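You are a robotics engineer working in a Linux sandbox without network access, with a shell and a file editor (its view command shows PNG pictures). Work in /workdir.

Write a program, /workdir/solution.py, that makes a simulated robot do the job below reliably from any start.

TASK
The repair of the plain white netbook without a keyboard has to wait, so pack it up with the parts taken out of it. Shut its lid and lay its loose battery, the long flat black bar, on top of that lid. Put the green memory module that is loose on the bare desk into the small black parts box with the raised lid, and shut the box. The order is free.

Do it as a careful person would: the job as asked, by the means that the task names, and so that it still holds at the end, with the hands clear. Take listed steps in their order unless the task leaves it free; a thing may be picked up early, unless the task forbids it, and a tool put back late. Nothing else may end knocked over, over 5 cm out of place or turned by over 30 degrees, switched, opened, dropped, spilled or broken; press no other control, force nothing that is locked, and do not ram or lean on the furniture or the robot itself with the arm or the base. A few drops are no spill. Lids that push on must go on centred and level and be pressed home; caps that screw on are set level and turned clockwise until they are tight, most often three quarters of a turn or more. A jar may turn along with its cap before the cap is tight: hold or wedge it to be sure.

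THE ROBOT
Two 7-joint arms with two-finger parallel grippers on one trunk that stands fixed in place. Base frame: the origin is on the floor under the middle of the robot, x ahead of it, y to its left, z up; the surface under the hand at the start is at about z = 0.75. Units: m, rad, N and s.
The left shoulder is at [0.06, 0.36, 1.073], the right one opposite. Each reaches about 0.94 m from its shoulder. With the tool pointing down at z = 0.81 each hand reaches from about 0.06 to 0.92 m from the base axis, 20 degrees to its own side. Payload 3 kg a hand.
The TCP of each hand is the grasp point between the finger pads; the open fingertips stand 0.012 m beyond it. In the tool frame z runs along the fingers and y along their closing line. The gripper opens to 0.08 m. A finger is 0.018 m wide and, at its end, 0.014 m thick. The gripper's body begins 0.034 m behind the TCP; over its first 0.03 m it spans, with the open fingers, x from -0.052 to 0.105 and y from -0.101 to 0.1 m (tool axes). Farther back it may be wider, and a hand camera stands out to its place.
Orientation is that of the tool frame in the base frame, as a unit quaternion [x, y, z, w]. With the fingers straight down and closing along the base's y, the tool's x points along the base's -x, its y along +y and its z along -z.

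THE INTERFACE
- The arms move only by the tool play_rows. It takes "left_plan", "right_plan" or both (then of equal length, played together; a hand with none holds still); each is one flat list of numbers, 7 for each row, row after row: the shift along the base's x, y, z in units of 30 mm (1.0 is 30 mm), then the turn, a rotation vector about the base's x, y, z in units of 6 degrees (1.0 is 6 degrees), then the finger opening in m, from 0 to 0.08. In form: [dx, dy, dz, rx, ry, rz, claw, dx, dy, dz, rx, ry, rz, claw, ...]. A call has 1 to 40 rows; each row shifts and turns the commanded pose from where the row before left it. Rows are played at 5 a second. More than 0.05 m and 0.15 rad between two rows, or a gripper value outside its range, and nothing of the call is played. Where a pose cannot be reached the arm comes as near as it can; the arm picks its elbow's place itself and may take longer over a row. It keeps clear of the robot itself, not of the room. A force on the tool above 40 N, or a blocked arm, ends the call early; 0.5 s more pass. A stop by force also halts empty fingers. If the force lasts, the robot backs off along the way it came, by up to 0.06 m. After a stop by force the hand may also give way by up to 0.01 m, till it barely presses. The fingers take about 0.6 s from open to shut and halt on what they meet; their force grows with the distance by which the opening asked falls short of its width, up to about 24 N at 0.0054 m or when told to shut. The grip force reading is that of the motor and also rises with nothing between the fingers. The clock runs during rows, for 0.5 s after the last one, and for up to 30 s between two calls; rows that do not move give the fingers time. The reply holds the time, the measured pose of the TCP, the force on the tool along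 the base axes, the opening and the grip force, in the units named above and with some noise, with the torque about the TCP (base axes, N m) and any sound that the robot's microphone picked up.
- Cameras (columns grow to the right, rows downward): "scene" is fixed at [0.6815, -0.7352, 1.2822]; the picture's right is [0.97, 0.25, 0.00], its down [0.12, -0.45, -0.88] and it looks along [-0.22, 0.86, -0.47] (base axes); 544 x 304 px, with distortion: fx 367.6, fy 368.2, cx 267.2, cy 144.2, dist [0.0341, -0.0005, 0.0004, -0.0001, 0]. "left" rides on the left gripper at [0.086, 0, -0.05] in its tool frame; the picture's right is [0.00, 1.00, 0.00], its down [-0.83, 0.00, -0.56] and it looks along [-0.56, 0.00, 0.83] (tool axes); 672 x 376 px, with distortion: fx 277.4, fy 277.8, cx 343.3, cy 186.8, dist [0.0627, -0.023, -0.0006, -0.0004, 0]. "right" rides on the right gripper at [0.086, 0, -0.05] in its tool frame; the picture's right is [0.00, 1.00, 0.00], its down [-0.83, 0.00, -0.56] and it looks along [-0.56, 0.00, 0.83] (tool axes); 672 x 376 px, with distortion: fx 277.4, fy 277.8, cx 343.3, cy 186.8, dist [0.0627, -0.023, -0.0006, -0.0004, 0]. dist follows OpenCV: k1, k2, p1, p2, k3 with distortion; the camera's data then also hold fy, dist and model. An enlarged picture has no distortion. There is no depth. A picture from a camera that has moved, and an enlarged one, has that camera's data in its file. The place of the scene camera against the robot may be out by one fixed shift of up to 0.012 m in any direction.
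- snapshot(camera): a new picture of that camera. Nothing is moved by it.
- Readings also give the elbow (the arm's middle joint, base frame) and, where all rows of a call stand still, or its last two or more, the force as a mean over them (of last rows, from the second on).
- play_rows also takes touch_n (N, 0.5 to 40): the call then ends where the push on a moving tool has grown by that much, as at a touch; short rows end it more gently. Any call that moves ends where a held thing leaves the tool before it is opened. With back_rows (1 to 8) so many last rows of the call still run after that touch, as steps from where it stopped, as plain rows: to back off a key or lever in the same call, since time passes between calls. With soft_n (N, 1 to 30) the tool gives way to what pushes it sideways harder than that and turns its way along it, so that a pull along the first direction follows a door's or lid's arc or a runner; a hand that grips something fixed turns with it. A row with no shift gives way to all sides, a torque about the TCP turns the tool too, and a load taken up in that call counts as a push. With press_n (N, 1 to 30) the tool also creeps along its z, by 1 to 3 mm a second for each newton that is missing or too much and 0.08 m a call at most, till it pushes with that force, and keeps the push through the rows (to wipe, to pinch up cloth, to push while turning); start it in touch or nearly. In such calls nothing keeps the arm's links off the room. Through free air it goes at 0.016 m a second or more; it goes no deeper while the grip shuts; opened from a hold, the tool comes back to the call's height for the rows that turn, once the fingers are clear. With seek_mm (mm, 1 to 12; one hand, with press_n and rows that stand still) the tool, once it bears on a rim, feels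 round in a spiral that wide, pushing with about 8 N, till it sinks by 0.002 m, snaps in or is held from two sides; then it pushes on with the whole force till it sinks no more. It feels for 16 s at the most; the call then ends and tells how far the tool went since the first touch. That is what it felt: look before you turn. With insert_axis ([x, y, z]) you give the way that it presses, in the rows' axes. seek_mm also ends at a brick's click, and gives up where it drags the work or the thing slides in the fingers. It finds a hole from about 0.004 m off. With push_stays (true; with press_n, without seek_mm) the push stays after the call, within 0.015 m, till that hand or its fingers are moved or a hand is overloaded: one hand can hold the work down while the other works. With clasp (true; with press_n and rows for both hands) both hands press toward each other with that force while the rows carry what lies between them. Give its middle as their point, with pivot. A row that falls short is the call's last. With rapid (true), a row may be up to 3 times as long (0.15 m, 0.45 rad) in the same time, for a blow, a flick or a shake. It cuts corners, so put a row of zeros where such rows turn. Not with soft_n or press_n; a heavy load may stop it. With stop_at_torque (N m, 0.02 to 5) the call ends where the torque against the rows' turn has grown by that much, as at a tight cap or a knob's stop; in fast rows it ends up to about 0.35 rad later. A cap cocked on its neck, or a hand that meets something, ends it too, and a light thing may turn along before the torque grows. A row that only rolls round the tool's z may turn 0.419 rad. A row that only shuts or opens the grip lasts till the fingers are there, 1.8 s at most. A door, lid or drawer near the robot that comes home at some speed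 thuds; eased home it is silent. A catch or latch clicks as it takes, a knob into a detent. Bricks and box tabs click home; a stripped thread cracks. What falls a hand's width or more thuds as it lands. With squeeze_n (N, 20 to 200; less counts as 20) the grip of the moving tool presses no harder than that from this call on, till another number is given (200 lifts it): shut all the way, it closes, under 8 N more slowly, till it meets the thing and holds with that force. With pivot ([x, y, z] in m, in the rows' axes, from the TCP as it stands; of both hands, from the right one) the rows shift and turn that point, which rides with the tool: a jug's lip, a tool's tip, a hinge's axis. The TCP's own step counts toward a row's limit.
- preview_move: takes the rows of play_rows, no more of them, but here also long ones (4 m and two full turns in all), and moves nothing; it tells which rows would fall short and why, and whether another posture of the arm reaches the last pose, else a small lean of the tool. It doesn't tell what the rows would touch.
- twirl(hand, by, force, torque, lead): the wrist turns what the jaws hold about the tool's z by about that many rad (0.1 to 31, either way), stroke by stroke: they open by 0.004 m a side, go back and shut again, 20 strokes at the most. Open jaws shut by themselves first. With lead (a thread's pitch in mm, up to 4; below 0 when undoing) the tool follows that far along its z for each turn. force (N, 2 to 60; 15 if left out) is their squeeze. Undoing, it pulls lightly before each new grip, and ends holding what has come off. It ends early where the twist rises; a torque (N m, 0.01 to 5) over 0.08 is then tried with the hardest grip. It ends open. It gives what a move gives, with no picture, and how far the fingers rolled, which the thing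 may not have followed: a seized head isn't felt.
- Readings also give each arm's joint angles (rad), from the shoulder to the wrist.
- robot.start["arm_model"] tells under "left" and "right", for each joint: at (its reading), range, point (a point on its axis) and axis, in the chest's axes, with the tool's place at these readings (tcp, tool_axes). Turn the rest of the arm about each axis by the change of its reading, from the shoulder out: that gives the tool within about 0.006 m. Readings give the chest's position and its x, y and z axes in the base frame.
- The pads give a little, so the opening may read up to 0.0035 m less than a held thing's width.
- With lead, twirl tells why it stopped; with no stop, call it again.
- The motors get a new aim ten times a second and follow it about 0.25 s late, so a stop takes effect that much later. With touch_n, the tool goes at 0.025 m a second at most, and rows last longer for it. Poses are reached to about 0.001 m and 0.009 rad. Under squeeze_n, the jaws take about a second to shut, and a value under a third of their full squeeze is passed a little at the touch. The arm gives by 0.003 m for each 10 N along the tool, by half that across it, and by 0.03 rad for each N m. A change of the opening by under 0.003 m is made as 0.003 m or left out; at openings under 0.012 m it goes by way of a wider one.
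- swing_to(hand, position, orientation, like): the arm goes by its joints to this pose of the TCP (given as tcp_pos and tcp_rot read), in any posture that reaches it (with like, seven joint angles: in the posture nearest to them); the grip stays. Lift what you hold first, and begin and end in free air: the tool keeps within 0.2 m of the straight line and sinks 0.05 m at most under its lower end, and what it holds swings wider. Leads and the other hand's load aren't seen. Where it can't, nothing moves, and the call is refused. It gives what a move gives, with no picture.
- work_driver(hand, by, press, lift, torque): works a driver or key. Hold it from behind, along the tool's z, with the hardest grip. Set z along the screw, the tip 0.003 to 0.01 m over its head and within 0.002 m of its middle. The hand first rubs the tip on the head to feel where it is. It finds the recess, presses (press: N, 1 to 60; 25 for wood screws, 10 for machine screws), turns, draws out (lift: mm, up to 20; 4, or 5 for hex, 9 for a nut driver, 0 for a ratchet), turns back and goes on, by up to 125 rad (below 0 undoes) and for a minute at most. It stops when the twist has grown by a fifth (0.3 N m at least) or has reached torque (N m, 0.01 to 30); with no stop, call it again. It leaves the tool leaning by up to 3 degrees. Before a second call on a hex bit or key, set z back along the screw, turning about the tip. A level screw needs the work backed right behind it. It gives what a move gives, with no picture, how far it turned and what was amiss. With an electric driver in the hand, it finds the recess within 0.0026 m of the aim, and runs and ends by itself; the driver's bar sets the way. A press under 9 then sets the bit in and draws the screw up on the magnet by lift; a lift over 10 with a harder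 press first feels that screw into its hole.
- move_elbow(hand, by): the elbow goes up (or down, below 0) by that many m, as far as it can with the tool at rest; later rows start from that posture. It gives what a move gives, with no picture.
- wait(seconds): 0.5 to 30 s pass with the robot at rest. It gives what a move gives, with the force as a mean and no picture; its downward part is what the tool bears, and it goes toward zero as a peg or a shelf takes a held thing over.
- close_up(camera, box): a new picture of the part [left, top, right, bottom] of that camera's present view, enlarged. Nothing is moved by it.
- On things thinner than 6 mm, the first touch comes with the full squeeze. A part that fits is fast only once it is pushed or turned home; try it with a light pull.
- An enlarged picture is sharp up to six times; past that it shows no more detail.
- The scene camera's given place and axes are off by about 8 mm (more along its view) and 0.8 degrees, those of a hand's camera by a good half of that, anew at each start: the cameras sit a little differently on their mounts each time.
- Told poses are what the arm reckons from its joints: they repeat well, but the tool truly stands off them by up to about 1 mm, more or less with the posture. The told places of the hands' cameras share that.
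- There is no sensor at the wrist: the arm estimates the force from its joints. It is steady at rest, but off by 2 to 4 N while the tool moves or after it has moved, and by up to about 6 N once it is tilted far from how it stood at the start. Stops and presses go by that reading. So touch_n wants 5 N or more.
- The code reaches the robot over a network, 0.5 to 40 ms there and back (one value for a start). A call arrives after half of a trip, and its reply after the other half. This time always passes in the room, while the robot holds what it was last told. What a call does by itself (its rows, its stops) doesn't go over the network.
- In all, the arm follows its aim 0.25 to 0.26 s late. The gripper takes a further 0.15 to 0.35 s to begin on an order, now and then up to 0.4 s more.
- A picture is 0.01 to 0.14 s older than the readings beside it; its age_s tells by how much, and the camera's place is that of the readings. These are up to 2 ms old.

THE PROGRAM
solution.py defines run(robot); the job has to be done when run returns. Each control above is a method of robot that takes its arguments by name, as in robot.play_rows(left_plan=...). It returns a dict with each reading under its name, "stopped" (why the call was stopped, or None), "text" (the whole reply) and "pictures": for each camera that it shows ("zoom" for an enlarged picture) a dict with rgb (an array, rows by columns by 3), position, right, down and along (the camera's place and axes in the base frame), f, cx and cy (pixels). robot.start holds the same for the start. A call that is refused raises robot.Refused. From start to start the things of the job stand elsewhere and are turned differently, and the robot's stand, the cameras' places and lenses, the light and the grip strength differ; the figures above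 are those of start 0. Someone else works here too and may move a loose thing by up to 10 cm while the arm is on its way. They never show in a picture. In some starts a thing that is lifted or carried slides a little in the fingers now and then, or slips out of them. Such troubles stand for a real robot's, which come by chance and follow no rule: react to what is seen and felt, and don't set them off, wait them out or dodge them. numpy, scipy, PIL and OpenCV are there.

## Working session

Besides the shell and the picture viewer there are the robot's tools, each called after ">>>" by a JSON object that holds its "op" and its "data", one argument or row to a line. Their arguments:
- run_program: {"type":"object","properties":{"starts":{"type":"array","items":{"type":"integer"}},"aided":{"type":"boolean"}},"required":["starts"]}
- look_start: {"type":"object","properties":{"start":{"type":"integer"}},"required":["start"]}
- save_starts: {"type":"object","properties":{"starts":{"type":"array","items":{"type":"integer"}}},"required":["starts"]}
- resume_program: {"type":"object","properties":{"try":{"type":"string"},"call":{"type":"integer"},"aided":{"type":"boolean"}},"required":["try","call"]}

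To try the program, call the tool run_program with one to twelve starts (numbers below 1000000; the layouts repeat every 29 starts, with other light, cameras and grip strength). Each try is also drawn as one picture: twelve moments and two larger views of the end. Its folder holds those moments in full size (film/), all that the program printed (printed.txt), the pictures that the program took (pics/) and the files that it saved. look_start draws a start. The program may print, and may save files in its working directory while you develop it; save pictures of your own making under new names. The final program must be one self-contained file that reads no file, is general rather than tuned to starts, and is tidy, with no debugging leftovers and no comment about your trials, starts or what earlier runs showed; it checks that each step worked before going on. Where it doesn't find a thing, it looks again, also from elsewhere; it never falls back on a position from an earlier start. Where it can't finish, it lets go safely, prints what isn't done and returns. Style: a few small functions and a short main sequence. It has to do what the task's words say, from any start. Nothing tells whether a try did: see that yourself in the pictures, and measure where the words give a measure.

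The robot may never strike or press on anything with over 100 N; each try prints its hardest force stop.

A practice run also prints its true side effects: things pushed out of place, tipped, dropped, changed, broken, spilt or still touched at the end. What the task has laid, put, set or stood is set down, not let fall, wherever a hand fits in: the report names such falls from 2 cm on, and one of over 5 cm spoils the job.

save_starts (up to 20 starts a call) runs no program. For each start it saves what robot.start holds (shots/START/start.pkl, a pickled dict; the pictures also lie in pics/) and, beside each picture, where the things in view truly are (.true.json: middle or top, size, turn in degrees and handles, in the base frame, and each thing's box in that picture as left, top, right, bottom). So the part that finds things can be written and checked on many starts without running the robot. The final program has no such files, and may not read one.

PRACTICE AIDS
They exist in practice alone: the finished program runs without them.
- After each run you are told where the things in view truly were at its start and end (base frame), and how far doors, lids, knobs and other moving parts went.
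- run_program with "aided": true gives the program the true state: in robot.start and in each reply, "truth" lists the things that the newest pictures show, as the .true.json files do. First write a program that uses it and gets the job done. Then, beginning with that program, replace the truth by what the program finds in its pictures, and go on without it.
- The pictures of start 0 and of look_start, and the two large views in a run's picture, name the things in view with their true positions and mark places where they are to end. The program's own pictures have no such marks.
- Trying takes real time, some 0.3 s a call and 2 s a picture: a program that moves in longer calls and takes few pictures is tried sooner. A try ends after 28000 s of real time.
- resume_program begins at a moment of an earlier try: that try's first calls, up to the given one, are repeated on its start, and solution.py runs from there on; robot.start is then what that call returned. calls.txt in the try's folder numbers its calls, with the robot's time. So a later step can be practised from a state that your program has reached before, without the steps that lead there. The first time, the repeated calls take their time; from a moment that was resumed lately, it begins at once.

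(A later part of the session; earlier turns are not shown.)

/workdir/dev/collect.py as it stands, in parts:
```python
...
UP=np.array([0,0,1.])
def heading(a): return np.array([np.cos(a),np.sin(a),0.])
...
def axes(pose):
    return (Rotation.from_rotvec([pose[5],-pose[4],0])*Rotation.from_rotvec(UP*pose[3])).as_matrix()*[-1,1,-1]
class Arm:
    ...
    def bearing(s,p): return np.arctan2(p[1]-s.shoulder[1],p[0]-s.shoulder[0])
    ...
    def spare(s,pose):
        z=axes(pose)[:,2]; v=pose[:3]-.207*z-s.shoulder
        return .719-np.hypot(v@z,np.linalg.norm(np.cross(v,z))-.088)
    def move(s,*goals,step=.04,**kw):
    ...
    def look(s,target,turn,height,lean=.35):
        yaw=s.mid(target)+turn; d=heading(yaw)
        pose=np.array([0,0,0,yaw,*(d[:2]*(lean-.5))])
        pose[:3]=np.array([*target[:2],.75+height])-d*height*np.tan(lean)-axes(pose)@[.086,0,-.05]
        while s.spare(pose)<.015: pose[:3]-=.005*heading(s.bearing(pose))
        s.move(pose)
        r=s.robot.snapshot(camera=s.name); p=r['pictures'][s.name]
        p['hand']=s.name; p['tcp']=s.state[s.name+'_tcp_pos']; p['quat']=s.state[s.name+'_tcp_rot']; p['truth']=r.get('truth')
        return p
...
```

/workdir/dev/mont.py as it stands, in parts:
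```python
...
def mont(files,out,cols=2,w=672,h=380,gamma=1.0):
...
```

>>> {"op": "run_program", "data": {
  "starts": [8,15],
  "aided": true
}}

```text
start 8: the program ran to its end; ended at 108 s after 44 calls; force stops 0; side effects: none; picture: runs/007_start8/film.png
truly, at the start (base frame, m): plain netbook lid middle [0.498, 0.272, 0.843], turned to 134.3 degrees (shut 0.0, open 115.0); netbook battery middle [0.6, -0.225, 0.759], turned 0.0 degrees; plain netbook middle [0.37, 0.202, 0.761], turned -61.0 degrees; memory module middle [0.39, -0.15, 0.752], turned -90.0 degrees; parts box middle [0.848, -0.02, 0.767], turned 45.0 degrees; parts box lid middle [0.801, 0.029, 0.835], turned to 99.0 degrees (shut 0.0, open 105.0); cross bit middle [0.63, -0.265, 0.758], turned -90.0 degrees; screw tin middle [0.443, -0.285, 0.764], turned -90.0 degrees; precision screwdriver middle [0.63, -0.334, 0.761], turned -90.0 degrees; power supply switch middle [0.771, -0.396, 0.837], turned to -12.0 degrees (shut -12.0, open 12.0); stickered netbook lid middle [0.548, -0.032, 0.782], turned to -0.0 degrees (shut 0.0, open 115.0); stickered netbook top cover middle [0.543, -0.033, 0.765], turned -80.0 degrees; stickered netbook middle [0.555, -0.031, 0.762], turned -80.0 degrees; wire loop middle [0.738, -0.158, 0.752], turned -90.0 degrees; voltage dial middle [0.773, -0.471, 0.842], turned to 0.0 degrees (shut 0.0, open 240.0); plain netbook power button middle [0.478, 0.14, 0.776], slid to -0.0 (shut 0.0, open 0.001)
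truly, at the end (base frame, m): plain netbook lid middle [0.498, 0.272, 0.843], turned to 134.3 degrees (shut 0.0, open 115.0); netbook battery middle [0.6, -0.225, 0.759], turned 0.0 degrees; plain netbook middle [0.37, 0.202, 0.761], turned -61.0 degrees; memory module middle [0.39, -0.15, 0.752], turned -90.0 degrees; parts box middle [0.848, -0.02, 0.767], turned 45.0 degrees; parts box lid middle [0.801, 0.029, 0.835], turned to 99.0 degrees (shut 0.0, open 105.0); screw tin middle [0.443, -0.285, 0.764], turned -90.0 degrees; case screw middle [0.449, -0.286, 0.753], turned -179.0 degrees; case screw middle [0.421, -0.307, 0.753], turned -79.0 degrees; case screw middle [0.471, -0.295, 0.753], turned -61.0 degrees; case screw middle [0.448, -0.309, 0.753], turned -120.0 degrees; stickered netbook top cover middle [0.543, -0.033, 0.765], turned -80.0 degrees; stickered netbook lid middle [0.548, -0.032, 0.782], turned to -0.0 degrees (shut 0.0, open 115.0); rubber pad middle [0.455, -0.314, 0.753], turned -5.0 degrees; stickered netbook middle [0.555, -0.031, 0.762], turned -80.0 degrees; cross bit middle [0.63, -0.265, 0.758], turned -90.0 degrees
truly, parts that move: plain netbook lid turns from 0 (shut) to 115 (open) degrees: 134.3 at the start, 134.3 to 134.3 on the way, 134.3 at the end; parts box lid turns from 0 (shut) to 105 (open) degrees: 99 at the start, 99 to 99 on the way, 99 at the end; power supply switch turns from -12 (shut) to 12 (open) degrees: -12 at the start, -12 to -12 on the way, -12 at the end; stickered netbook lid turns from 0 (shut) to 115 (open) degrees: -0 at the start, -0 to -0 on the way, -0 at the end; voltage dial turns from 0 (shut) to 240 (open) degrees: 0 at the start, 0 to 0 on the way, 0 at the end; plain netbook power button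 slides from 0 (shut) to 1 (open) mm: -0 at the start, -0 to -0 on the way, -0 at the end; volume dial turns from 0 (shut) to 240 (open) degrees: 60 at the start, 60 to 60 on the way, 60 at the end; disc lid turns from 0 (shut) to 80 (open) degrees: -0 at the start, -0 to -0 on the way, -0 at the end
0.916, 0.333, 1.379, 1.244] []
left 39.8 [ 0.762  0.059  0.993 -1.235 -0.026  0.076] err [-0.     0.     0.001  0.001 -0.003  0.007] None [0.478, 0.878, -0.11, 0.923, 0.021, 1.403, -0.833] []
left 44.0 [ 0.781  0.025  0.993 -3.335  0.079 -0.015] err [ 0.001  0.001  0.001 -0.001 -0.006  0.   ] None [0.316, 0.923, 0.239, 0.887, -0.218, 1.278, -2.824] []
left 49.8 [ 0.38  0.52  1.1  -0.    0.    0.  ] err [-0.001  0.    -0.001  0.002  0.    -0.004] None [-0.304, -0.625, -0.143, 2.585, -0.087, 1.18, -0.386] []
right 52.9 [ 0.497 -0.082  1.138 -0.91  -0.092  0.118] err [ 0.001  0.    -0.001 -0.    -0.004  0.004] None [0.051, -0.126, 0.442, 2.028, 0.218, 1.262, 1.33] []
right 57.1 [ 0.518 -0.23   1.138  1.19  -0.056 -0.139] err [-0.    -0.001  0.001 -0.    -0.002  0.003] None [0.106, -0.206, 0.195, 2.103, -0.073, 1.335, -0.874] []
right 61.3 [ 0.636 -0.137  1.138  3.29   0.148  0.022] err [ 0.    -0.    -0.001 -0.    -0.004  0.003] None [0.199, 0.094, 0.185, 1.82, -0.054, 1.086, -2.889] []
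right 68.5 [ 0.753 -0.01   0.993 -0.907 -0.049  0.063] err [ 0.001  0.001 -0.    -0.003 -0.003  0.003] None [0.552, 0.918, -0.206, 0.873, 0.25, 1.386, 1.285] []
right 72.6 [ 0.777 -0.088  0.993  1.193 -0.03  -0.074] err [0.001 0.    0.    0.001 0.001 0.002] None [0.356, 0.895, 0.04, 0.892, -0.087, 1.407, -0.796] []
right 76.6 [ 0.793 -0.056  0.993  3.293  0.079  0.012] err [ 0.     0.001 -0.     0.003 -0.001 -0.004] None [0.237, 0.92, 0.312, 0.909, -0.284, 1.271, -2.801] []
right 84.0 [ 0.59  -0.207  0.958 -1.07  -0.072  0.132] err [-0.001 -0.001 -0.001 -0.002 -0.004 -0.   ] None [0.443, 0.176, -0.201, 2.152, 0.237, 0.874, 1.157] []
right 88.2 [ 0.589 -0.243  0.958  1.03  -0.077 -0.129] err [ 0.    -0.001 -0.001  0.004 -0.     0.002] None [0.309, 0.178, -0.066, 2.133, -0.115, 0.939, -0.719] []
right 92.4 [ 6.21e-01 -2.25e-01  9.58e-01  3.13e+00  1.50e-01 -2.00e-03] err [ 0.     0.001  0.001 -0.001  0.004 -0.001] None [0.175, 0.171, 0.07, 2.206, -0.087, 0.618, -2.82] []
right 99.2 [ 0.388 -0.148  0.908 -0.748 -0.11   0.102] err [-0.    -0.001 -0.    -0.003  0.002 -0.004] None [0.311, -0.148, 0.239, 2.716, 0.298, 0.634, 1.052] []
right 103.4 [ 0.389 -0.153  0.908  1.352 -0.033 -0.146] err [-0.    -0.001 -0.001 -0.     0.002 -0.001] None [0.421, -0.126, 0.171, 2.681, -0.131, 0.696, -0.658] []
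right 107.5 [ 0.393 -0.149  0.908  3.452  0.143  0.046] err [-0.     0.001 -0.     0.002  0.005 -0.006] None [0.641, -0.185, -0.086, 2.831, -0.171, 0.353, -2.742] []
real 55.884833097457886

start 15: the program ran to its end; ended at 107 s after 44 calls; force stops 0; side effects: none; picture: runs/007_start15/film.png
truly, at the start (base frame, m): plain netbook lid middle [0.448, 0.272, 0.843], turned to 134.3 degrees (shut 0.0, open 115.0); netbook battery middle [0.55, -0.225, 0.759], turned 0.0 degrees; plain netbook middle [0.32, 0.202, 0.761], turned -61.0 degrees; memory module middle [0.34, -0.15, 0.752], turned -90.0 degrees; parts box middle [0.763, -0.036, 0.765], turned 94.0 degrees; parts box lid middle [0.697, -0.041, 0.835], turned to 100.0 degrees (shut 0.0, open 105.0); volume dial middle [0.678, 0.322, 0.869], turned to 60.0 degrees (shut 0.0, open 240.0); disc lid middle [0.689, 0.232, 0.865], turned to -0.0 degrees (shut 0.0, open 80.0); mode switch middle [0.705, 0.329, 0.866], slid to 0.0 (shut 0.0, open 0.018); tuning dial middle [0.678, 0.142, 0.869], turned to 60.0 degrees (shut 0.0, open 240.0); stickered netbook lid middle [0.498, -0.032, 0.782], turned to -0.0 degrees (shut 0.0, open 115.0); stickered netbook right touchpad button middle [0.409, -0.068, 0.775], slid to -0.0 (shut 0.0, open 0.001); stickered netbook top cover middle [0.493, -0.033, 0.765], turned -80.0 degrees; play button middle [0.706, 0.144, 0.863], slid to -0.0 (shut 0.0, open 0.002); plain netbook power button middle [0.428, 0.14, 0.776], slid to -0.0 (shut 0.0, open 0.001); stickered netbook middle [0.505, -0.031, 0.762], turned -80.0 degrees
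truly, at the end (base frame, m): plain netbook lid middle [0.448, 0.272, 0.843], turned to 134.3 degrees (shut 0.0, open 115.0); netbook battery middle [0.55, -0.225, 0.759], turned 0.0 degrees; plain netbook middle [0.32, 0.202, 0.761], turned -61.0 degrees; memory module middle [0.34, -0.15, 0.752], turned -90.0 degrees; parts box middle [0.763, -0.036, 0.765], turned 94.0 degrees; parts box lid middle [0.697, -0.041, 0.835], turned to 100.0 degrees (shut 0.0, open 105.0); stickered netbook right touchpad button middle [0.409, -0.068, 0.775], slid to -0.0 (shut 0.0, open 0.001); screw tin middle [0.393, -0.285, 0.764], turned -90.0 degrees; case screw middle [0.399, -0.286, 0.753], turned -179.0 degrees; case screw middle [0.371, -0.307, 0.753], turned -79.0 degrees; case screw middle [0.421, -0.295, 0.753], turned -61.0 degrees; case screw middle [0.398, -0.309, 0.753], turned -120.0 degrees; stickered netbook top cover middle [0.493, -0.033, 0.765], turned -80.0 degrees; stickered netbook lid middle [0.498, -0.032, 0.782], turned to -0.0 degrees (shut 0.0, open 115.0); rubber pad middle [0.405, -0.314, 0.753], turned -5.0 degrees; stickered netbook middle [0.505, -0.031, 0.762], turned -80.0 degrees
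truly, parts that move: plain netbook lid turns from 0 (shut) to 115 (open) degrees: 134.3 at the start, 134.3 to 134.3 on the way, 134.3 at the end; parts box lid turns from 0 (shut) to 105 (open) degrees: 100 at the start, 100 to 100 on the way, 100 at the end; volume dial turns from 0 (shut) to 240 (open) degrees: 60 at the start, 60 to 60 on the way, 60 at the end; disc lid turns from 0 (shut) to 80 (open) degrees: -0 at the start, -0 to -0 on the way, -0 at the end; mode switch slides from 0 (shut) to 18 (open) mm: 0 at the start, 0 to 0 on the way, 0 at the end; tuning dial turns from 0 (shut) to 240 (open) degrees: 60 at the start, 60 to 60 on the way, 60 at the end; stickered netbook lid turns from 0 (shut) to 115 (open) degrees: -0 at the start, -0 to -0 on the way, -0 at the end; stickered netbook right touchpad button slides from 0 (shut) to 1 (open) mm: -0 at the start, -0 to -0 on the way, -0 at the end
44, 1.401, 1.253] []
left 40.0 [ 0.744  0.017  0.993 -1.298 -0.022  0.077] err [ 0.001 -0.001  0.     0.003 -0.001 -0.007] None [0.51, 0.89, -0.061, 0.902, -0.005, 1.403, -0.826] []
left 43.9 [ 0.761 -0.021  0.993 -3.398  0.077 -0.02 ] err [ 0.    -0.001  0.001 -0.    -0.001  0.002] None [0.393, 0.932, 0.222, 0.869, -0.209, 1.281, -2.826] []
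left 49.6 [ 0.38  0.52  1.1  -0.    0.    0.  ] err [ 0.001  0.002 -0.001  0.004  0.     0.   ] None [-0.283, -0.621, -0.162, 2.581, -0.101, 1.178, -0.372] []
right 52.9 [ 0.497 -0.082  1.138 -0.909 -0.092  0.118] err [ 0.001 -0.    -0.001 -0.003 -0.005  0.001] None [0.086, -0.126, 0.41, 2.028, 0.209, 1.264, 1.337] []
right 57.0 [ 0.518 -0.231  1.138  1.191 -0.056 -0.139] err [-0.001 -0.001  0.001  0.002 -0.003  0.008] None [0.136, -0.208, 0.166, 2.108, -0.077, 1.333, -0.876] []
right 61.1 [ 0.636 -0.137  1.138  3.291  0.148  0.022] err [ 0.001  0.001 -0.001  0.002  0.     0.003] None [0.227, 0.096, 0.159, 1.819, -0.054, 1.084, -2.887] []
right 68.3 [ 0.73   0.004  0.993 -0.883 -0.051  0.062] err [-0.001  0.001 -0.    -0.004  0.001  0.002] None [0.632, 0.826, -0.258, 1.045, 0.278, 1.316, 1.265] []
right 72.4 [ 0.745 -0.085  0.993  1.217 -0.028 -0.075] err [-0.001 -0.    -0.     0.006  0.003 -0.001] None [0.384, 0.723, 0.019, 1.189, -0.075, 1.283, -0.801] []
right 76.3 [ 0.787 -0.039  0.993  3.317  0.079  0.014] err [ 0.001 -0.     0.    -0.006  0.003 -0.003] None [0.239, 0.93, 0.354, 0.902, -0.323, 1.274, -2.782] []
right 83.7 [ 0.539 -0.207  0.958 -1.046 -0.075  0.13 ] err [ 0.001 -0.001 -0.001  0.006 -0.005 -0.003] None [0.405, 0.051, -0.134, 2.32, 0.206, 0.826, 1.169] []
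right 87.8 [ 0.54  -0.243  0.958  1.054 -0.074 -0.13 ] err [ 0.001 -0.     0.001  0.    -0.001  0.005] None [0.347, 0.049, -0.082, 2.302, -0.124, 0.902, -0.707] []
right 91.9 [ 5.710e-01 -2.250e-01  9.580e-01  3.154e+00  1.500e-01  2.000e-03] err [ 0.     0.001 -0.    -0.005  0.006 -0.003] None [0.274, 0.045, -0.009, 2.382, -0.077, 0.565, -2.82] []
right 98.6 [ 0.338 -0.148  0.908 -0.671 -0.118  0.093] err [-0.001 -0.001 -0.002  0.002 -0.002 -0.003] None [0.326, -0.271, 0.318, 2.84, 0.384, 0.641, 0.981] []
right 102.8 [ 0.34  -0.153  0.908  1.429 -0.021 -0.149] err [0.001 0.    0.    0.001 0.001 0.001] None [0.501, -0.243, 0.178, 2.805, -0.093, 0.688, -0.684] []
right 106.9 [ 0.343 -0.149  0.908  3.529  0.139  0.057] err [-0.001 -0.    -0.    -0.    -0.001 -0.001] None [0.815, -0.318, -0.223, 2.957, -0.284, 0.365, -2.672] []
real 55.504273891448975
```

```bash
cd /workdir; ls runs; cut -c1-260 runs/007*/printed.txt
```

```text
003_start1
004_start0
005_start0
006_start0
007_start15
007_start8
right 2.7 [ 0.38 -0.52  1.1   0.    0.    0.  ] err [-0.001  0.     0.     0.     0.     0.002] None [-0.105, -0.654, -0.314, 2.581, -0.202, 1.199, -0.283] []
left 5.0 [ 0.497  0.082  1.138  0.91  -0.092 -0.118] err [-0.001  0.     0.    -0.    -0.002 -0.003] None [0.082, -0.131, 0.412, 2.032, 0.215, 1.264, 1.332] []
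left 9.2 [ 0.518  0.23   1.138 -1.19  -0.056  0.139] err [ 0.001  0.001 -0.    -0.003 -0.001 -0.006] None [0.133, -0.202, 0.169, 2.105, -0.079, 1.33, -0.873] []
left 13.3 [ 0.636  0.137  1.138 -3.29   0.148 -0.022] err [-0.     0.    -0.    -0.002  0.002 -0.003] None [0.225, 0.089, 0.159, 1.826, -0.054, 1.079, -2.889] []
left 20.6 [ 0.361  0.192  1.068  0.979 -0.084 -0.124] err [0.001 0.001 0.    0.005 0.002 0.001] None [-0.093, -0.703, 0.473, 2.651, 0.468, 1.223, 1.075] []
left 24.8 [ 0.368  0.298  1.068 -1.121 -0.065  0.135] err [-0.     0.001  0.001 -0.004  0.003  0.003] None [0.211, -0.689, 0.044, 2.697, -0.098, 1.229, -0.843] []
left 28.9 [ 0.456  0.238  1.068 -3.221  0.15  -0.012] err [ 0.001  0.     0.001 -0.001 -0.004  0.006] None [0.7, -0.51, -0.374, 2.59, -0.286, 0.909, -2.7] []
left 35.8 [ 0.71  -0.063  0.993  0.802 -0.056 -0.057] err [ 0.001  0.     0.     0.    -0.008 -0.002] None [0.714, 0.927, -0.321, 0.874, 0.344, 1.401, 1.253] []
left 40.0 [ 0.744  0.017  0.993 -1.298 -0.022  0.077] err [ 0.001 -0.001  0.     0.003 -0.001 -0.007] None [0.51, 0.89, -0.061, 0.902, -0.005, 1.403, -0.826] []
left 43.9 [ 0.761 -0.021  0.993 -3.398  0.077 -0.02 ] err [ 0.    -0.001  0.001 -0.    -0.001  0.002] None [0.393, 0.932, 0.222, 0.869, -0.209, 1.281, -2.826] []
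left 49.6 [ 0.38  0.52  1.1  -0.    0.    0.  ] err [ 0.001  0.002 -0.001  0.004  0.     0.   ] None [-0.283, -0.621, -0.162, 2.581, -0.101, 1.178, -0.372] []
right 52.9 [ 0.497 -0.082  1.138 -0.909 -0.092  0.118] err [ 0.001 -0.    -0.001 -0.003 -0.005  0.001] None [0.086, -0.126, 0.41, 2.028, 0.209, 1.264, 1.337] []
right 57.0 [ 0.518 -0.231  1.138  1.191 -0.056 -0.139] err [-0.001 -0.001  0.001  0.002 -0.003  0.008] None [0.136, -0.208, 0.166, 2.108, -0.077, 1.333, -0.876] []
right 61.1 [ 0.636 -0.137  1.138  3.291  0.148  0.022] err [ 0.001  0.001 -0.001  0.002  0.     0.003] None [0.227, 0.096, 0.159, 1.819, -0.054, 1.084, -2.887] []
right 68.3 [ 0.73   0.004  0.993 -0.883 -0.051  0.062] err [-0.001  0.001 -0.    -0.004  0.001  0.002] None [0.632, 0.826, -0.258, 1.045, 0.278, 1.316, 1.265] []
right 72.4 [ 0.745 -0.085  0.993  1.217 -0.028 -0.075] err [-0.001 -0.    -0.     0.006  0.003 -0.001] None [0.384, 0.723, 0.019, 1.189, -0.075, 1.283, -0.801] []
right 76.3 [ 0.787 -0.039  0.993  3.317  0.079  0.014] err [ 0.001 -0.     0.    -0.006  0.003 -0.003] None [0.239, 0.93, 0.354, 0.902, -0.323, 1.274, -2.782] []
right 83.7 [ 0.539 -0.207  0.958 -1.046 -0.075  0.13 ] err [ 0.001 -0.001 -0.001  0.006 -0.005 -0.003] None [0.405, 0.051, -0.134, 2.32, 0.206, 0.826, 1.169] []
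right 87.8 [ 0.54  -0.243  0.958  1.054 -0.074 -0.13 ] err [ 0.001 -0.     0.001  0.    -0.001  0.005] None [0.347, 0.049, -0.082, 2.302, -0.124, 0.902, -0.707] []
right 91.9 [ 5.710e-01 -2.250e-01  9.580e-01  3.154e+00  1.500e-01  2.000e-03] err [ 0.     0.001 -0.    -0.005  0.006 -0.003] None [0.274, 0.045, -0.009, 2.382, -0.077, 0.565, -2.82] []
right 98.6 [ 0.338 -0.148  0.908 -0.671 -0.118  0.093] err [-0.001 -0.001 -0.002  0.002 -0.002 -0.003] None [0.326, -0.271, 0.318, 2.84, 0.384, 0.641, 0.981] []
right 102.8 [ 0.34  -0.153  0.908  1.429 -0.021 -0.149] err [0.001 0.    0.    0.001 0.001 0.001] None [0.501, -0.243, 0.178, 2.805, -0.093, 0.688, -0.684] []
right 106.9 [ 0.343 -0.149  0.908  3.529  0.139  0.057] err [-0.001 -0.    -0.    -0.    -0.001 -0.001] None [0.815, -0.318, -0.223, 2.957, -0.284, 0.365, -2.672] []
real 55.504273891448975
right 2.3 [ 0.38 -0.52  1.1   0.    0.    0.  ] err [-0.001 -0.     0.    -0.     0.002  0.   ] None [-0.14, -0.649, -0.286, 2.581, -0.183, 1.194, -0.302] []
left 4.7 [ 0.497  0.082  1.138  0.909 -0.092 -0.118] err [-0.001 -0.    -0.    -0.    -0.001 -0.005] None [0.072, -0.131, 0.422, 2.032, 0.216, 1.262, 1.33] []
left 8.9 [ 0.518  0.231  1.138 -1.191 -0.056  0.139] err [ 0.     0.001  0.    -0.002  0.002 -0.001] None [0.124, -0.204, 0.18, 2.105, -0.08, 1.332, -0.871] []
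left 13.1 [ 0.636  0.137  1.138 -3.291  0.148 -0.022] err [ 0.     0.    -0.     0.002 -0.006 -0.002] None [0.213, 0.094, 0.171, 1.817, -0.052, 1.091, -2.885] []
left 20.4 [ 0.413  0.191  1.068  1.019 -0.079 -0.128] err [-0.001 -0.001  0.001 -0.001  0.002 -0.002] None [-0.065, -0.51, 0.417, 2.538, 0.384, 1.143, 1.145] []
left 24.6 [ 0.416  0.297  1.068 -1.081 -0.071  0.132] err [ 0.     0.    -0.001 -0.    -0.003  0.005] None [0.192, -0.511, 0.035, 2.571, -0.108, 1.185, -0.813] []
left 28.8 [ 0.506  0.241  1.068 -3.181  0.15  -0.006] err [ 0.001  0.001 -0.001  0.001 -0.008 -0.001] None [0.593, -0.335, -0.312, 2.461, -0.176, 0.867, -2.786] []
left 35.8 [ 0.735 -0.016  0.993  0.865 -0.052 -0.061] err [ 0.     0.    -0.001  0.    -0.002  0.001] None [0.654, 0.906, -0.319, 0.916, 0.333, 1.379, 1.244] []
left 39.8 [ 0.762  0.059  0.993 -1.235 -0.026  0.076] err [-0.     0.     0.001  0.001 -0.003  0.007] None [0.478, 0.878, -0.11, 0.923, 0.021, 1.403, -0.833] []
left 44.0 [ 0.781  0.025  0.993 -3.335  0.079 -0.015] err [ 0.001  0.001  0.001 -0.001 -0.006  0.   ] None [0.316, 0.923, 0.239, 0.887, -0.218, 1.278, -2.824] []
left 49.8 [ 0.38  0.52  1.1  -0.    0.    0.  ] err [-0.001  0.    -0.001  0.002  0.    -0.004] None [-0.304, -0.625, -0.143, 2.585, -0.087, 1.18, -0.386] []
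right 52.9 [ 0.497 -0.082  1.138 -0.91  -0.092  0.118] err [ 0.001  0.    -0.001 -0.    -0.004  0.004] None [0.051, -0.126, 0.442, 2.028, 0.218, 1.262, 1.33] []
right 57.1 [ 0.518 -0.23   1.138  1.19  -0.056 -0.139] err [-0.    -0.001  0.001 -0.    -0.002  0.003] None [0.106, -0.206, 0.195, 2.103, -0.073, 1.335, -0.874] []
right 61.3 [ 0.636 -0.137  1.138  3.29   0.148  0.022] err [ 0.    -0.    -0.001 -0.    -0.004  0.003] None [0.199, 0.094, 0.185, 1.82, -0.054, 1.086, -2.889] []
right 68.5 [ 0.753 -0.01   0.993 -0.907 -0.049  0.063] err [ 0.001  0.001 -0.    -0.003 -0.003  0.003] None [0.552, 0.918, -0.206, 0.873, 0.25, 1.386, 1.285] []
right 72.6 [ 0.777 -0.088  0.993  1.193 -0.03  -0.074] err [0.001 0.    0.    0.001 0.001 0.002] None [0.356, 0.895, 0.04, 0.892, -0.087, 1.407, -0.796] []
right 76.6 [ 0.793 -0.056  0.993  3.293  0.079  0.012] err [ 0.     0.001 -0.     0.003 -0.001 -0.004] None [0.237, 0.92, 0.312, 0.909, -0.284, 1.271, -2.801] []
right 84.0 [ 0.59  -0.207  0.958 -1.07  -0.072  0.132] err [-0.001 -0.001 -0.001 -0.002 -0.004 -0.   ] None [0.443, 0.176, -0.201, 2.152, 0.237, 0.874, 1.157] []
right 88.2 [ 0.589 -0.243  0.958  1.03  -0.077 -0.129] err [ 0.    -0.001 -0.001  0.004 -0.     0.002] None [0.309, 0.178, -0.066, 2.133, -0.115, 0.939, -0.719] []
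right 92.4 [ 6.21e-01 -2.25e-01  9.58e-01  3.13e+00  1.50e-01 -2.00e-03] err [ 0.     0.001  0.001 -0.001  0.004 -0.001] None [0.175, 0.171, 0.07, 2.206, -0.087, 0.618, -2.82] []
right 99.2 [ 0.388 -0.148  0.908 -0.748 -0.11   0.102] err [-0.    -0.001 -0.    -0.003  0.002 -0.004] None [0.311, -0.148, 0.239, 2.716, 0.298, 0.634, 1.052] []
right 103.4 [ 0.389 -0.153  0.908  1.352 -0.033 -0.146] err [-0.    -0.001 -0.001 -0.     0.002 -0.001] None [0.421, -0.126, 0.171, 2.681, -0.131, 0.696, -0.658] []
right 107.5 [ 0.393 -0.149  0.908  3.452  0.143  0.046] err [-0.     0.001 -0.     0.002  0.005 -0.006] None [0.641, -0.185, -0.086, 2.831, -0.171, 0.353, -2.742] []
real 55.884833097457886
```

```bash
cd /workdir; cat > dev/data.py <<'E'
import pickle,cv2,glob,numpy as np,sys
def load(path):
    D=pickle.load(open(path,'rb'))
    for v in D.values():
        if isinstance(v,list):
            for p in v: p['rgb']=cv2.imdecode(p['rgb'],1)
    return D
def sets():
    f=glob.glob('/workdir/runs/*/data.pkl'); return sorted(((int(x.split('start')[1].split('/')[0]),x) for x in f))
E
cd dev; python3 -c "
from data import *; from mont import mont
D=load('../runs/007_start8/data.pkl')
mont([p['rgb'][:,:,::-1] for k in ('over','net','box','bat','mod') for p in D[k]],'../view/a.png',4,480,270)
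for n,t in D['truth'].items():
    if 'size' in t and max(t['size'])>.05: print(n,t['centre'],t['size'],t['yaw'],t['foot_top_z'])
"; cd ..; sed -i 's/^        print(s.name.*$/        if s.state["stopped"] or abs(e).max()>.02: print(s.name,np.round(e,3),s.state["stopped"])/' dev/collect.py; cp dev/collect.py solution.py
```

```text
netbook battery [0.6, -0.225, 0.759] [0.188, 0.046, 0.018] 0.0 [0.75, 0.768]
plain netbook [0.37, 0.202, 0.761] [0.266, 0.184, 0.022] -61.0 [0.75, 0.772]
memory module [0.39, -0.15, 0.752] [0.068, 0.03, 0.003] -90.0 [0.75, 0.753]
parts box [0.848, -0.02, 0.767] [0.136, 0.11, 0.03] 45.0 [0.75, 0.784]
screw tin [0.443, -0.285, 0.764] [0.086, 0.086, 0.027] -90.0 [0.75, 0.777]
precision screwdriver [0.63, -0.334, 0.761] [0.024, 0.024, 0.133] -90.0 [0.746, 0.776]
stickered netbook top cover [0.543, -0.033, 0.765] [0.266, 0.19, 0.021] -80.0 [0.755, 0.776]
stickered netbook [0.555, -0.031, 0.762] [0.266, 0.214, 0.024] -80.0 [0.75, 0.774]
wire loop [0.738, -0.158, 0.752] [0.044, 0.051, 0.006] -90.0 [0.749, 0.755]
toothbrush [0.442, -0.533, 0.756] [0.184, 0.013, 0.024] 21.0 [0.749, 0.764]
dusting brush [0.418, -0.481, 0.756] [0.19, 0.04, 0.012] 23.0 [0.75, 0.762]
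long flat screwdriver [0.484, -0.566, 0.763] [0.027, 0.027, 0.204] 30.0 [0.75, 0.777]
cd radio [0.732, 0.232, 0.806] [0.298, 0.228, 0.112] -90.0 [0.75, 0.862]
plain netbook top cover [0.365, 0.199, 0.765] [0.266, 0.174, 0.021] -61.0 [0.755, 0.776]
touchpad connector strip [0.424, 0.434, 0.75] [0.053, 0.008, 0.001] -38.0 [0.75, 0.751]
bench power supply [0.805, -0.362, 0.792] [0.381, 0.197, 0.085] -91.0 [0.75, 0.835]
```

View /workdir/view/a.png

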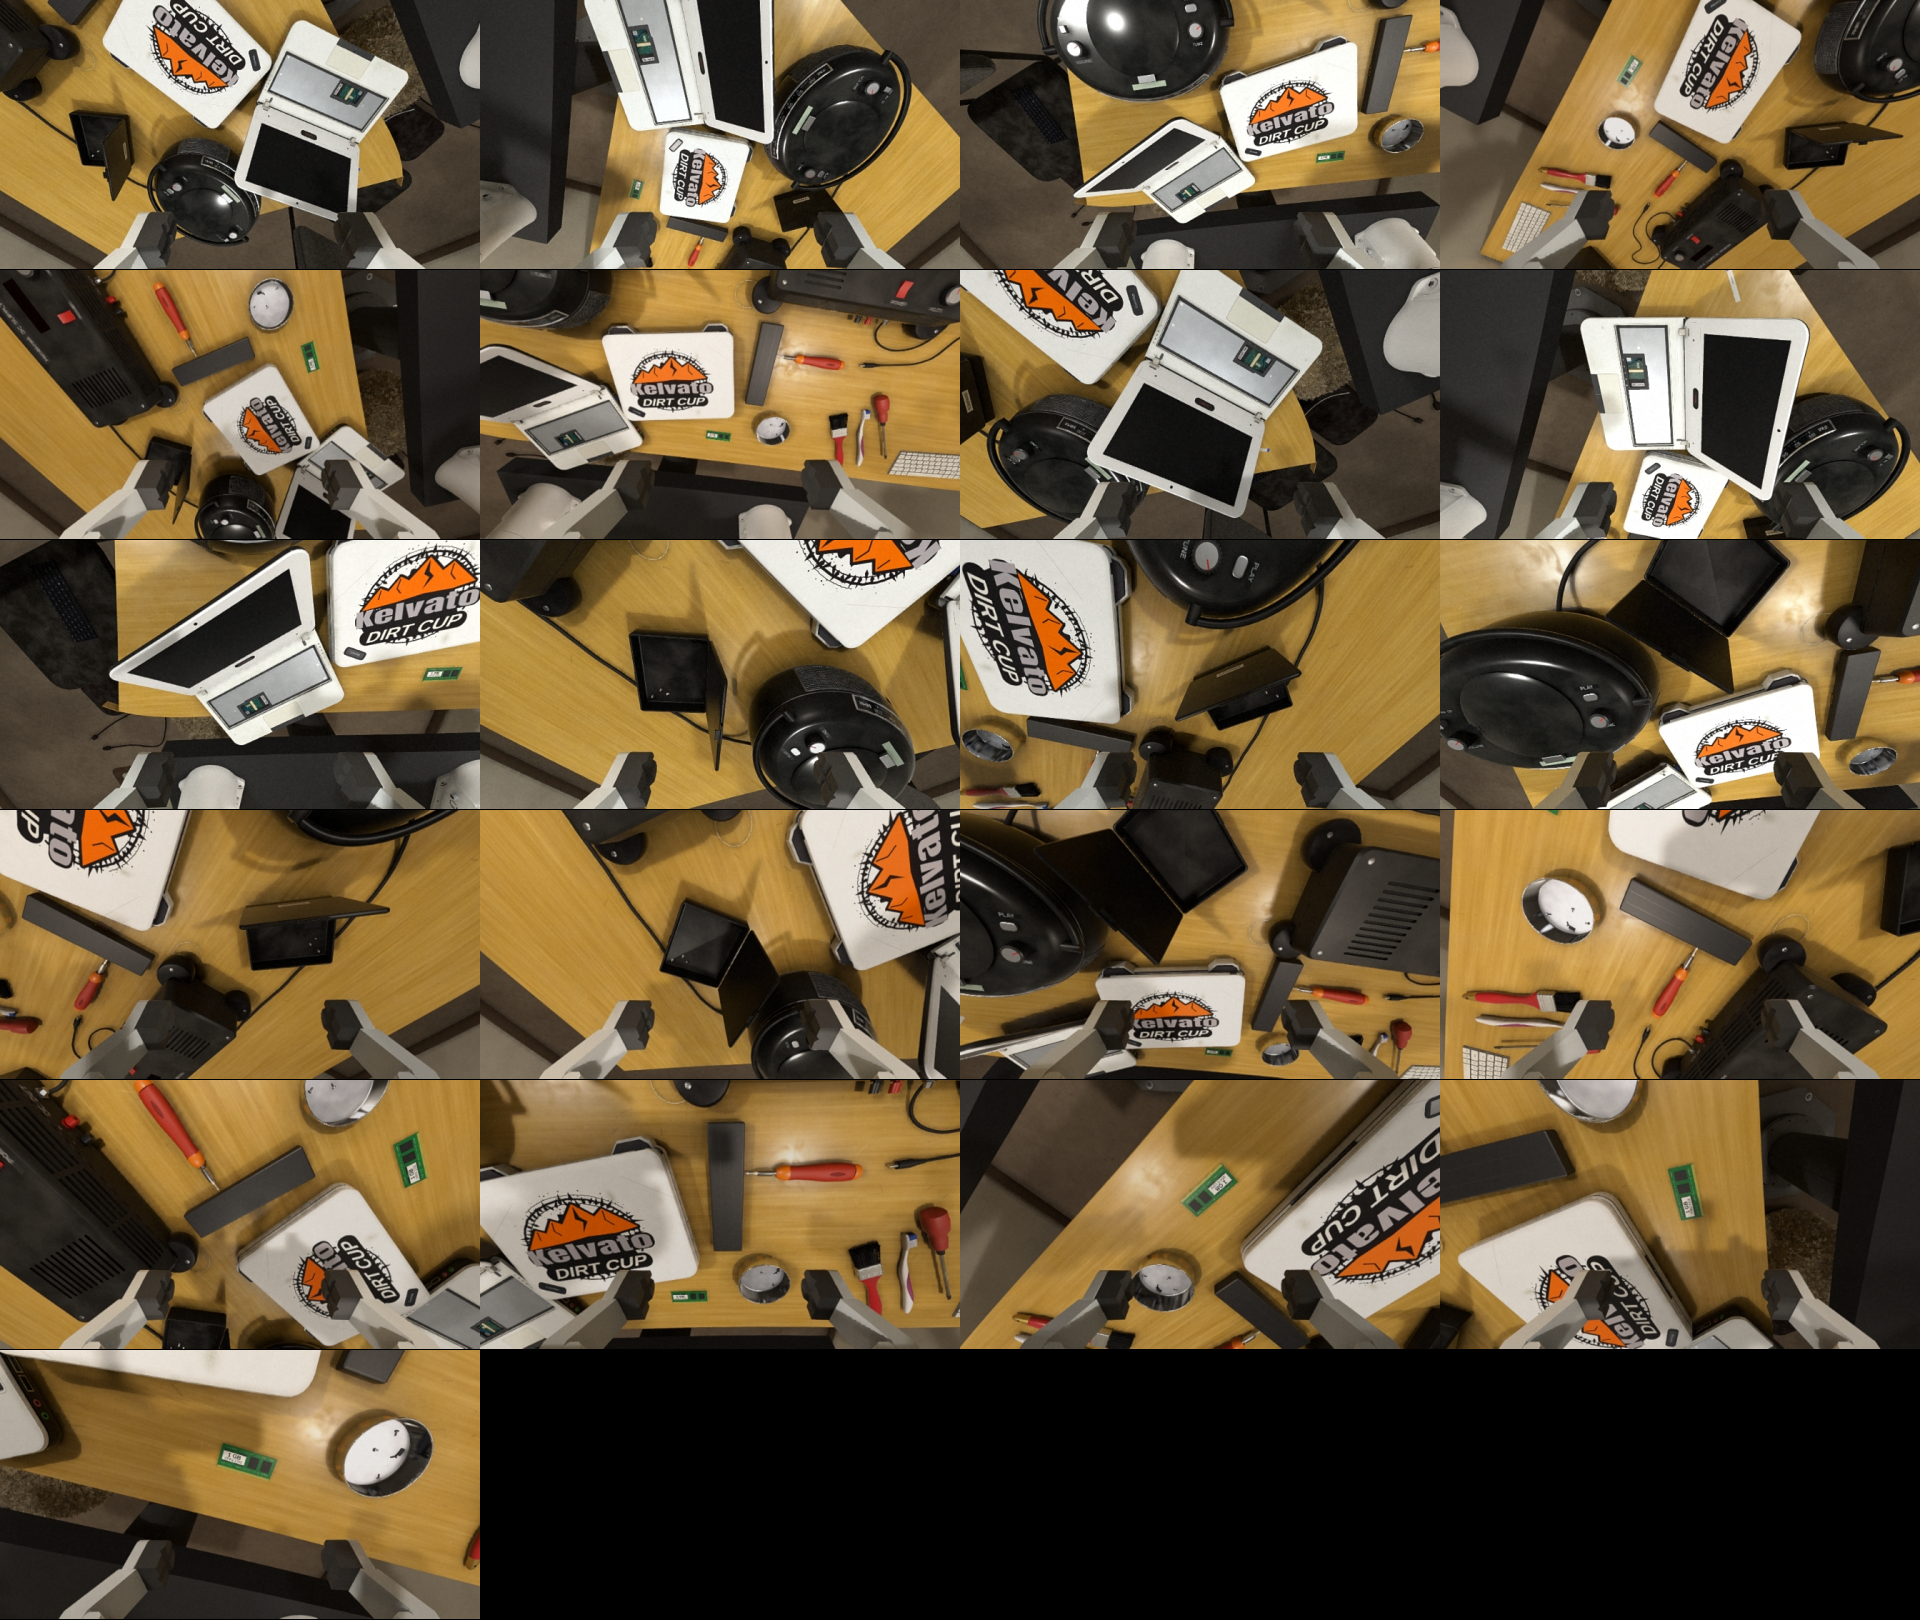

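```bash
cd /workdir; python3 - <<'E'
s=open('dev/collect.py').read()
a=s.index("        pose=np.array([0,0,0,yaw"); b=s.index("        s.move(pose)\n        r=")
s=s[:a]+'''        aim=np.array([*target[:2],.75]); eye=aim+UP*height-d*height*np.tan(lean)
        while True:
            pose=np.array([0,0,0,yaw,*(d[:2]*(np.arctan2((aim-eye)@d,height)-.5))])
            pose[:3]=eye-axes(pose)@[.086,0,-.05]
            if s.spare(pose)>.015: break
            eye-=.005*heading(s.bearing(eye))
'''+s[b:]
open('dev/collect.py','w').write(s)
E
cp dev/collect.py solution.py
```

```text
(no output)
```

>>> {"op": "run_program", "data": {
  "starts": [101,102,103,104,105,106,107,108,109,110,111,112],
  "aided": true
}}

```text
start 101: the program ran to its end; ended at 107 s after 44 calls; force stops 0; side effects: none; picture: runs/008_start101/film.png
truly, at the start (base frame, m): plain netbook lid middle [0.448, 0.272, 0.843], turned to 134.3 degrees (shut 0.0, open 115.0); netbook battery middle [0.55, -0.225, 0.759], turned 0.0 degrees; plain netbook middle [0.32, 0.202, 0.761], turned -61.0 degrees; memory module middle [0.34, -0.15, 0.752], turned -90.0 degrees; parts box middle [0.799, -0.022, 0.765], turned 97.0 degrees; parts box lid middle [0.74, -0.029, 0.836], turned to 92.9 degrees (shut 0.0, open 105.0); volume dial middle [0.678, 0.322, 0.869], turned to 60.0 degrees (shut 0.0, open 240.0); mode switch middle [0.705, 0.329, 0.866], slid to 0.0 (shut 0.0, open 0.018); disc lid middle [0.689, 0.232, 0.865], turned to -0.0 degrees (shut 0.0, open 80.0); tuning dial middle [0.678, 0.142, 0.869], turned to 60.0 degrees (shut 0.0, open 240.0); carrying handle middle [0.754, 0.232, 0.85], turned to -0.0 degrees (shut 0.0, open 90.0); play button middle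 [0.706, 0.144, 0.863], slid to -0.0 (shut 0.0, open 0.002); cd radio middle [0.682, 0.232, 0.806], turned -90.0 degrees; screw tin middle [0.393, -0.286, 0.764], turned -90.0 degrees; cross bit middle [0.58, -0.265, 0.758], turned -90.0 degrees; stickered netbook lid middle [0.498, -0.032, 0.782], turned to -0.0 degrees (shut 0.0, open 115.0)
truly, at the end (base frame, m): plain netbook lid middle [0.448, 0.272, 0.843], turned to 134.3 degrees (shut 0.0, open 115.0); netbook battery middle [0.55, -0.225, 0.759], turned 0.0 degrees; plain netbook middle [0.32, 0.202, 0.761], turned -61.0 degrees; memory module middle [0.34, -0.15, 0.752], turned -90.0 degrees; parts box middle [0.799, -0.022, 0.765], turned 97.0 degrees; parts box lid middle [0.74, -0.029, 0.836], turned to 92.9 degrees (shut 0.0, open 105.0); screw tin middle [0.393, -0.286, 0.764], turned -90.0 degrees; case screw middle [0.399, -0.286, 0.753], turned -179.0 degrees; case screw middle [0.371, -0.307, 0.753], turned -79.0 degrees; case screw middle [0.421, -0.295, 0.753], turned -61.0 degrees; case screw middle [0.398, -0.309, 0.753], turned -120.0 degrees; stickered netbook top cover middle [0.493, -0.033, 0.765], turned -80.0 degrees; stickered netbook lid middle [0.498, -0.032, 0.782], turned to -0.0 degrees (shut 0.0, open 115.0); rubber pad middle [0.405, -0.314, 0.753], turned -5.0 degrees; stickered netbook middle [0.505, -0.031, 0.762], turned -80.0 degrees; cross bit middle [0.58, -0.265, 0.758], turned -90.0 degrees
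truly, parts that move: plain netbook lid turns from 0 (shut) to 115 (open) degrees: 134.3 at the start, 134.3 to 134.3 on the way, 134.3 at the end; parts box lid turns from 0 (shut) to 105 (open) degrees: 92.9 at the start, 92.9 to 92.9 on the way, 92.9 at the end; volume dial turns from 0 (shut) to 240 (open) degrees: 60 at the start, 60 to 60 on the way, 60 at the end; mode switch slides from 0 (shut) to 18 (open) mm: 0 at the start, 0 to 0 on the way, 0 at the end; disc lid turns from 0 (shut) to 80 (open) degrees: -0 at the start, -0 to -0 on the way, -0 at the end; tuning dial turns from 0 (shut) to 240 (open) degrees: 60 at the start, 60 to 60 on the way, 60 at the end; carrying handle turns from 0 (shut) to 90 (open) degrees: -0 at the start, -0 to -0 on the way, -0 at the end; play button slides from 0 (shut) to 2 (open) mm: -0 at the start, -0 to -0 on the way, -0 at the end
real 68.9823067188263

start 102: the program ran to its end; ended at 109 s after 44 calls; force stops 0; side effects: none; picture: runs/008_start102/film.png
truly, at the start (base frame, m): plain netbook lid middle [0.448, 0.272, 0.843], turned to 134.3 degrees (shut 0.0, open 115.0); netbook battery middle [0.55, -0.225, 0.759], turned 0.0 degrees; plain netbook middle [0.32, 0.202, 0.761], turned -61.0 degrees; memory module middle [0.34, -0.15, 0.752], turned -90.0 degrees; parts box middle [0.763, -0.036, 0.765], turned 94.0 degrees; parts box lid middle [0.697, -0.041, 0.835], turned to 100.0 degrees (shut 0.0, open 105.0); volume dial middle [0.678, 0.322, 0.869], turned to 60.0 degrees (shut 0.0, open 240.0); mode switch middle [0.705, 0.329, 0.866], slid to 0.0 (shut 0.0, open 0.018); disc lid middle [0.689, 0.232, 0.865], turned to -0.0 degrees (shut 0.0, open 80.0); tuning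 dial middle [0.678, 0.142, 0.869], turned to 60.0 degrees (shut 0.0, open 240.0); carrying handle middle [0.754, 0.232, 0.85], turned to -0.0 degrees (shut 0.0, open 90.0); play button middle [0.706, 0.144, 0.863], slid to -0.0 (shut 0.0, open 0.002); cd radio middle [0.682, 0.232, 0.806], turned -90.0 degrees; cross bit middle [0.58, -0.265, 0.758], turned -90.0 degrees; stickered netbook lid middle [0.498, -0.032, 0.782], turned to -0.0 degrees (shut 0.0, open 115.0); power supply switch middle [0.721, -0.397, 0.837], turned to -12.0 degrees (shut -12.0, open 12.0)
truly, at the end (base frame, m): plain netbook lid middle [0.448, 0.272, 0.843], turned to 134.3 degrees (shut 0.0, open 115.0); netbook battery middle [0.55, -0.225, 0.759], turned 0.0 degrees; plain netbook middle [0.32, 0.202, 0.761], turned -61.0 degrees; memory module middle [0.34, -0.15, 0.752], turned -90.0 degrees; parts box middle [0.763, -0.036, 0.765], turned 94.0 degrees; parts box lid middle [0.697, -0.041, 0.835], turned to 100.0 degrees (shut 0.0, open 105.0); screw tin middle [0.393, -0.286, 0.764], turned -90.0 degrees; case screw middle [0.399, -0.286, 0.753], turned -179.0 degrees; case screw middle [0.371, -0.307, 0.753], turned -79.0 degrees; case screw middle [0.421, -0.295, 0.753], turned -61.0 degrees; case screw middle [0.398, -0.309, 0.753], turned -120.0 degrees; stickered netbook top cover middle [0.493, -0.033, 0.765], turned -80.0 degrees; stickered netbook lid middle [0.498, -0.032, 0.782], turned to -0.0 degrees (shut 0.0, open 115.0); rubber pad middle [0.405, -0.314, 0.753], turned -5.0 degrees; stickered netbook middle [0.505, -0.031, 0.762], turned -80.0 degrees; cross bit middle [0.58, -0.265, 0.758], turned -90.0 degrees
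truly, parts that move: plain netbook lid turns from 0 (shut) to 115 (open) degrees: 134.3 at the start, 134.3 to 134.3 on the way, 134.3 at the end; parts box lid turns from 0 (shut) to 105 (open) degrees: 100 at the start, 100 to 100 on the way, 100 at the end; volume dial turns from 0 (shut) to 240 (open) degrees: 60 at the start, 60 to 60 on the way, 60 at the end; mode switch slides from 0 (shut) to 18 (open) mm: 0 at the start, 0 to 0 on the way, 0 at the end; disc lid turns from 0 (shut) to 80 (open) degrees: -0 at the start, -0 to -0 on the way, -0 at the end; tuning dial turns from 0 (shut) to 240 (open) degrees: 60 at the start, 60 to 60 on the way, 60 at the end; carrying handle turns from 0 (shut) to 90 (open) degrees: -0 at the start, -0 to -0 on the way, -0 at the end; play button slides from 0 (shut) to 2 (open) mm: -0 at the start, -0 to -0 on the way, -0 at the end
real 73.2344617843628

start 103: the program ran to its end; ended at 107 s after 44 calls; force stops 0; side effects: none; picture: runs/008_start103/film.png
truly, at the start (base frame, m): plain netbook lid middle [0.448, 0.272, 0.843], turned to 134.3 degrees (shut 0.0, open 115.0); netbook battery middle [0.55, -0.225, 0.759], turned 0.0 degrees; plain netbook middle [0.32, 0.202, 0.761], turned -61.0 degrees; memory module middle [0.34, -0.15, 0.752], turned -90.0 degrees; parts box middle [0.782, 0.006, 0.765], turned -2.0 degrees; parts box lid middle [0.785, 0.077, 0.834], turned to 105.0 degrees (shut 0.0, open 105.0); disc lid middle [0.689, 0.232, 0.865], turned to -0.0 degrees (shut 0.0, open 80.0); volume dial middle [0.678, 0.322, 0.869], turned to 60.0 degrees (shut 0.0, open 240.0); tuning dial middle [0.678, 0.142, 0.869], turned to 60.0 degrees (shut 0.0, open 240.0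); mode switch middle [0.705, 0.329, 0.866], slid to 0.0 (shut 0.0, open 0.018); play button middle [0.706, 0.144, 0.863], slid to -0.0 (shut 0.0, open 0.002); carrying handle middle [0.754, 0.232, 0.85], turned to -0.0 degrees (shut 0.0, open 90.0); cd radio middle [0.682, 0.232, 0.806], turned -90.0 degrees; cross bit middle [0.58, -0.265, 0.758], turned -90.0 degrees; power supply switch middle [0.721, -0.397, 0.837], turned to -12.0 degrees (shut -12.0, open 12.0); wire loop middle [0.688, -0.158, 0.752], turned -90.0 degrees
truly, at the end (base frame, m): plain netbook lid middle [0.448, 0.272, 0.843], turned to 134.3 degrees (shut 0.0, open 115.0); netbook battery middle [0.55, -0.225, 0.759], turned 0.0 degrees; plain netbook middle [0.32, 0.202, 0.761], turned -61.0 degrees; memory module middle [0.34, -0.15, 0.752], turned -90.0 degrees; parts box middle [0.782, 0.006, 0.765], turned -2.0 degrees; parts box lid middle [0.785, 0.077, 0.834], turned to 105.0 degrees (shut 0.0, open 105.0); screw tin middle [0.393, -0.286, 0.764], turned -90.0 degrees; case screw middle [0.399, -0.286, 0.753], turned -179.0 degrees; case screw middle [0.371, -0.307, 0.753], turned -79.0 degrees; case screw middle [0.421, -0.295, 0.753], turned -61.0 degrees; case screw middle [0.398, -0.309, 0.753], turned -120.0 degrees; stickered netbook top cover middle [0.493, -0.033, 0.765], turned -80.0 degrees; stickered netbook lid middle [0.498, -0.032, 0.782], turned to -0.0 degrees (shut 0.0, open 115.0); rubber pad middle [0.405, -0.314, 0.753], turned -5.0 degrees; stickered netbook middle [0.505, -0.031, 0.762], turned -80.0 degrees; cross bit middle [0.58, -0.265, 0.758], turned -90.0 degrees
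truly, parts that move: plain netbook lid turns from 0 (shut) to 115 (open) degrees: 134.3 at the start, 134.3 to 134.3 on the way, 134.3 at the end; parts box lid turns from 0 (shut) to 105 (open) degrees: 105 at the start, 105 to 105 on the way, 105 at the end; disc lid turns from 0 (shut) to 80 (open) degrees: -0 at the start, -0 to -0 on the way, -0 at the end; volume dial turns from 0 (shut) to 240 (open) degrees: 60 at the start, 60 to 60 on the way, 60 at the end; tuning dial turns from 0 (shut) to 240 (open) degrees: 60 at the start, 60 to 60 on the way, 60 at the end; mode switch slides from 0 (shut) to 18 (open) mm: 0 at the start, 0 to 0 on the way, 0 at the end; play button slides from 0 (shut) to 2 (open) mm: -0 at the start, -0 to -0 on the way, -0 at the end; carrying handle turns from 0 (shut) to 90 (open) degrees: -0 at the start, -0 to -0 on the way, -0 at the end
real 70.67374873161316

start 104: the program ran to its end; ended at 108 s after 44 calls; force stops 0; side effects: none; picture: runs/008_start104/film.png
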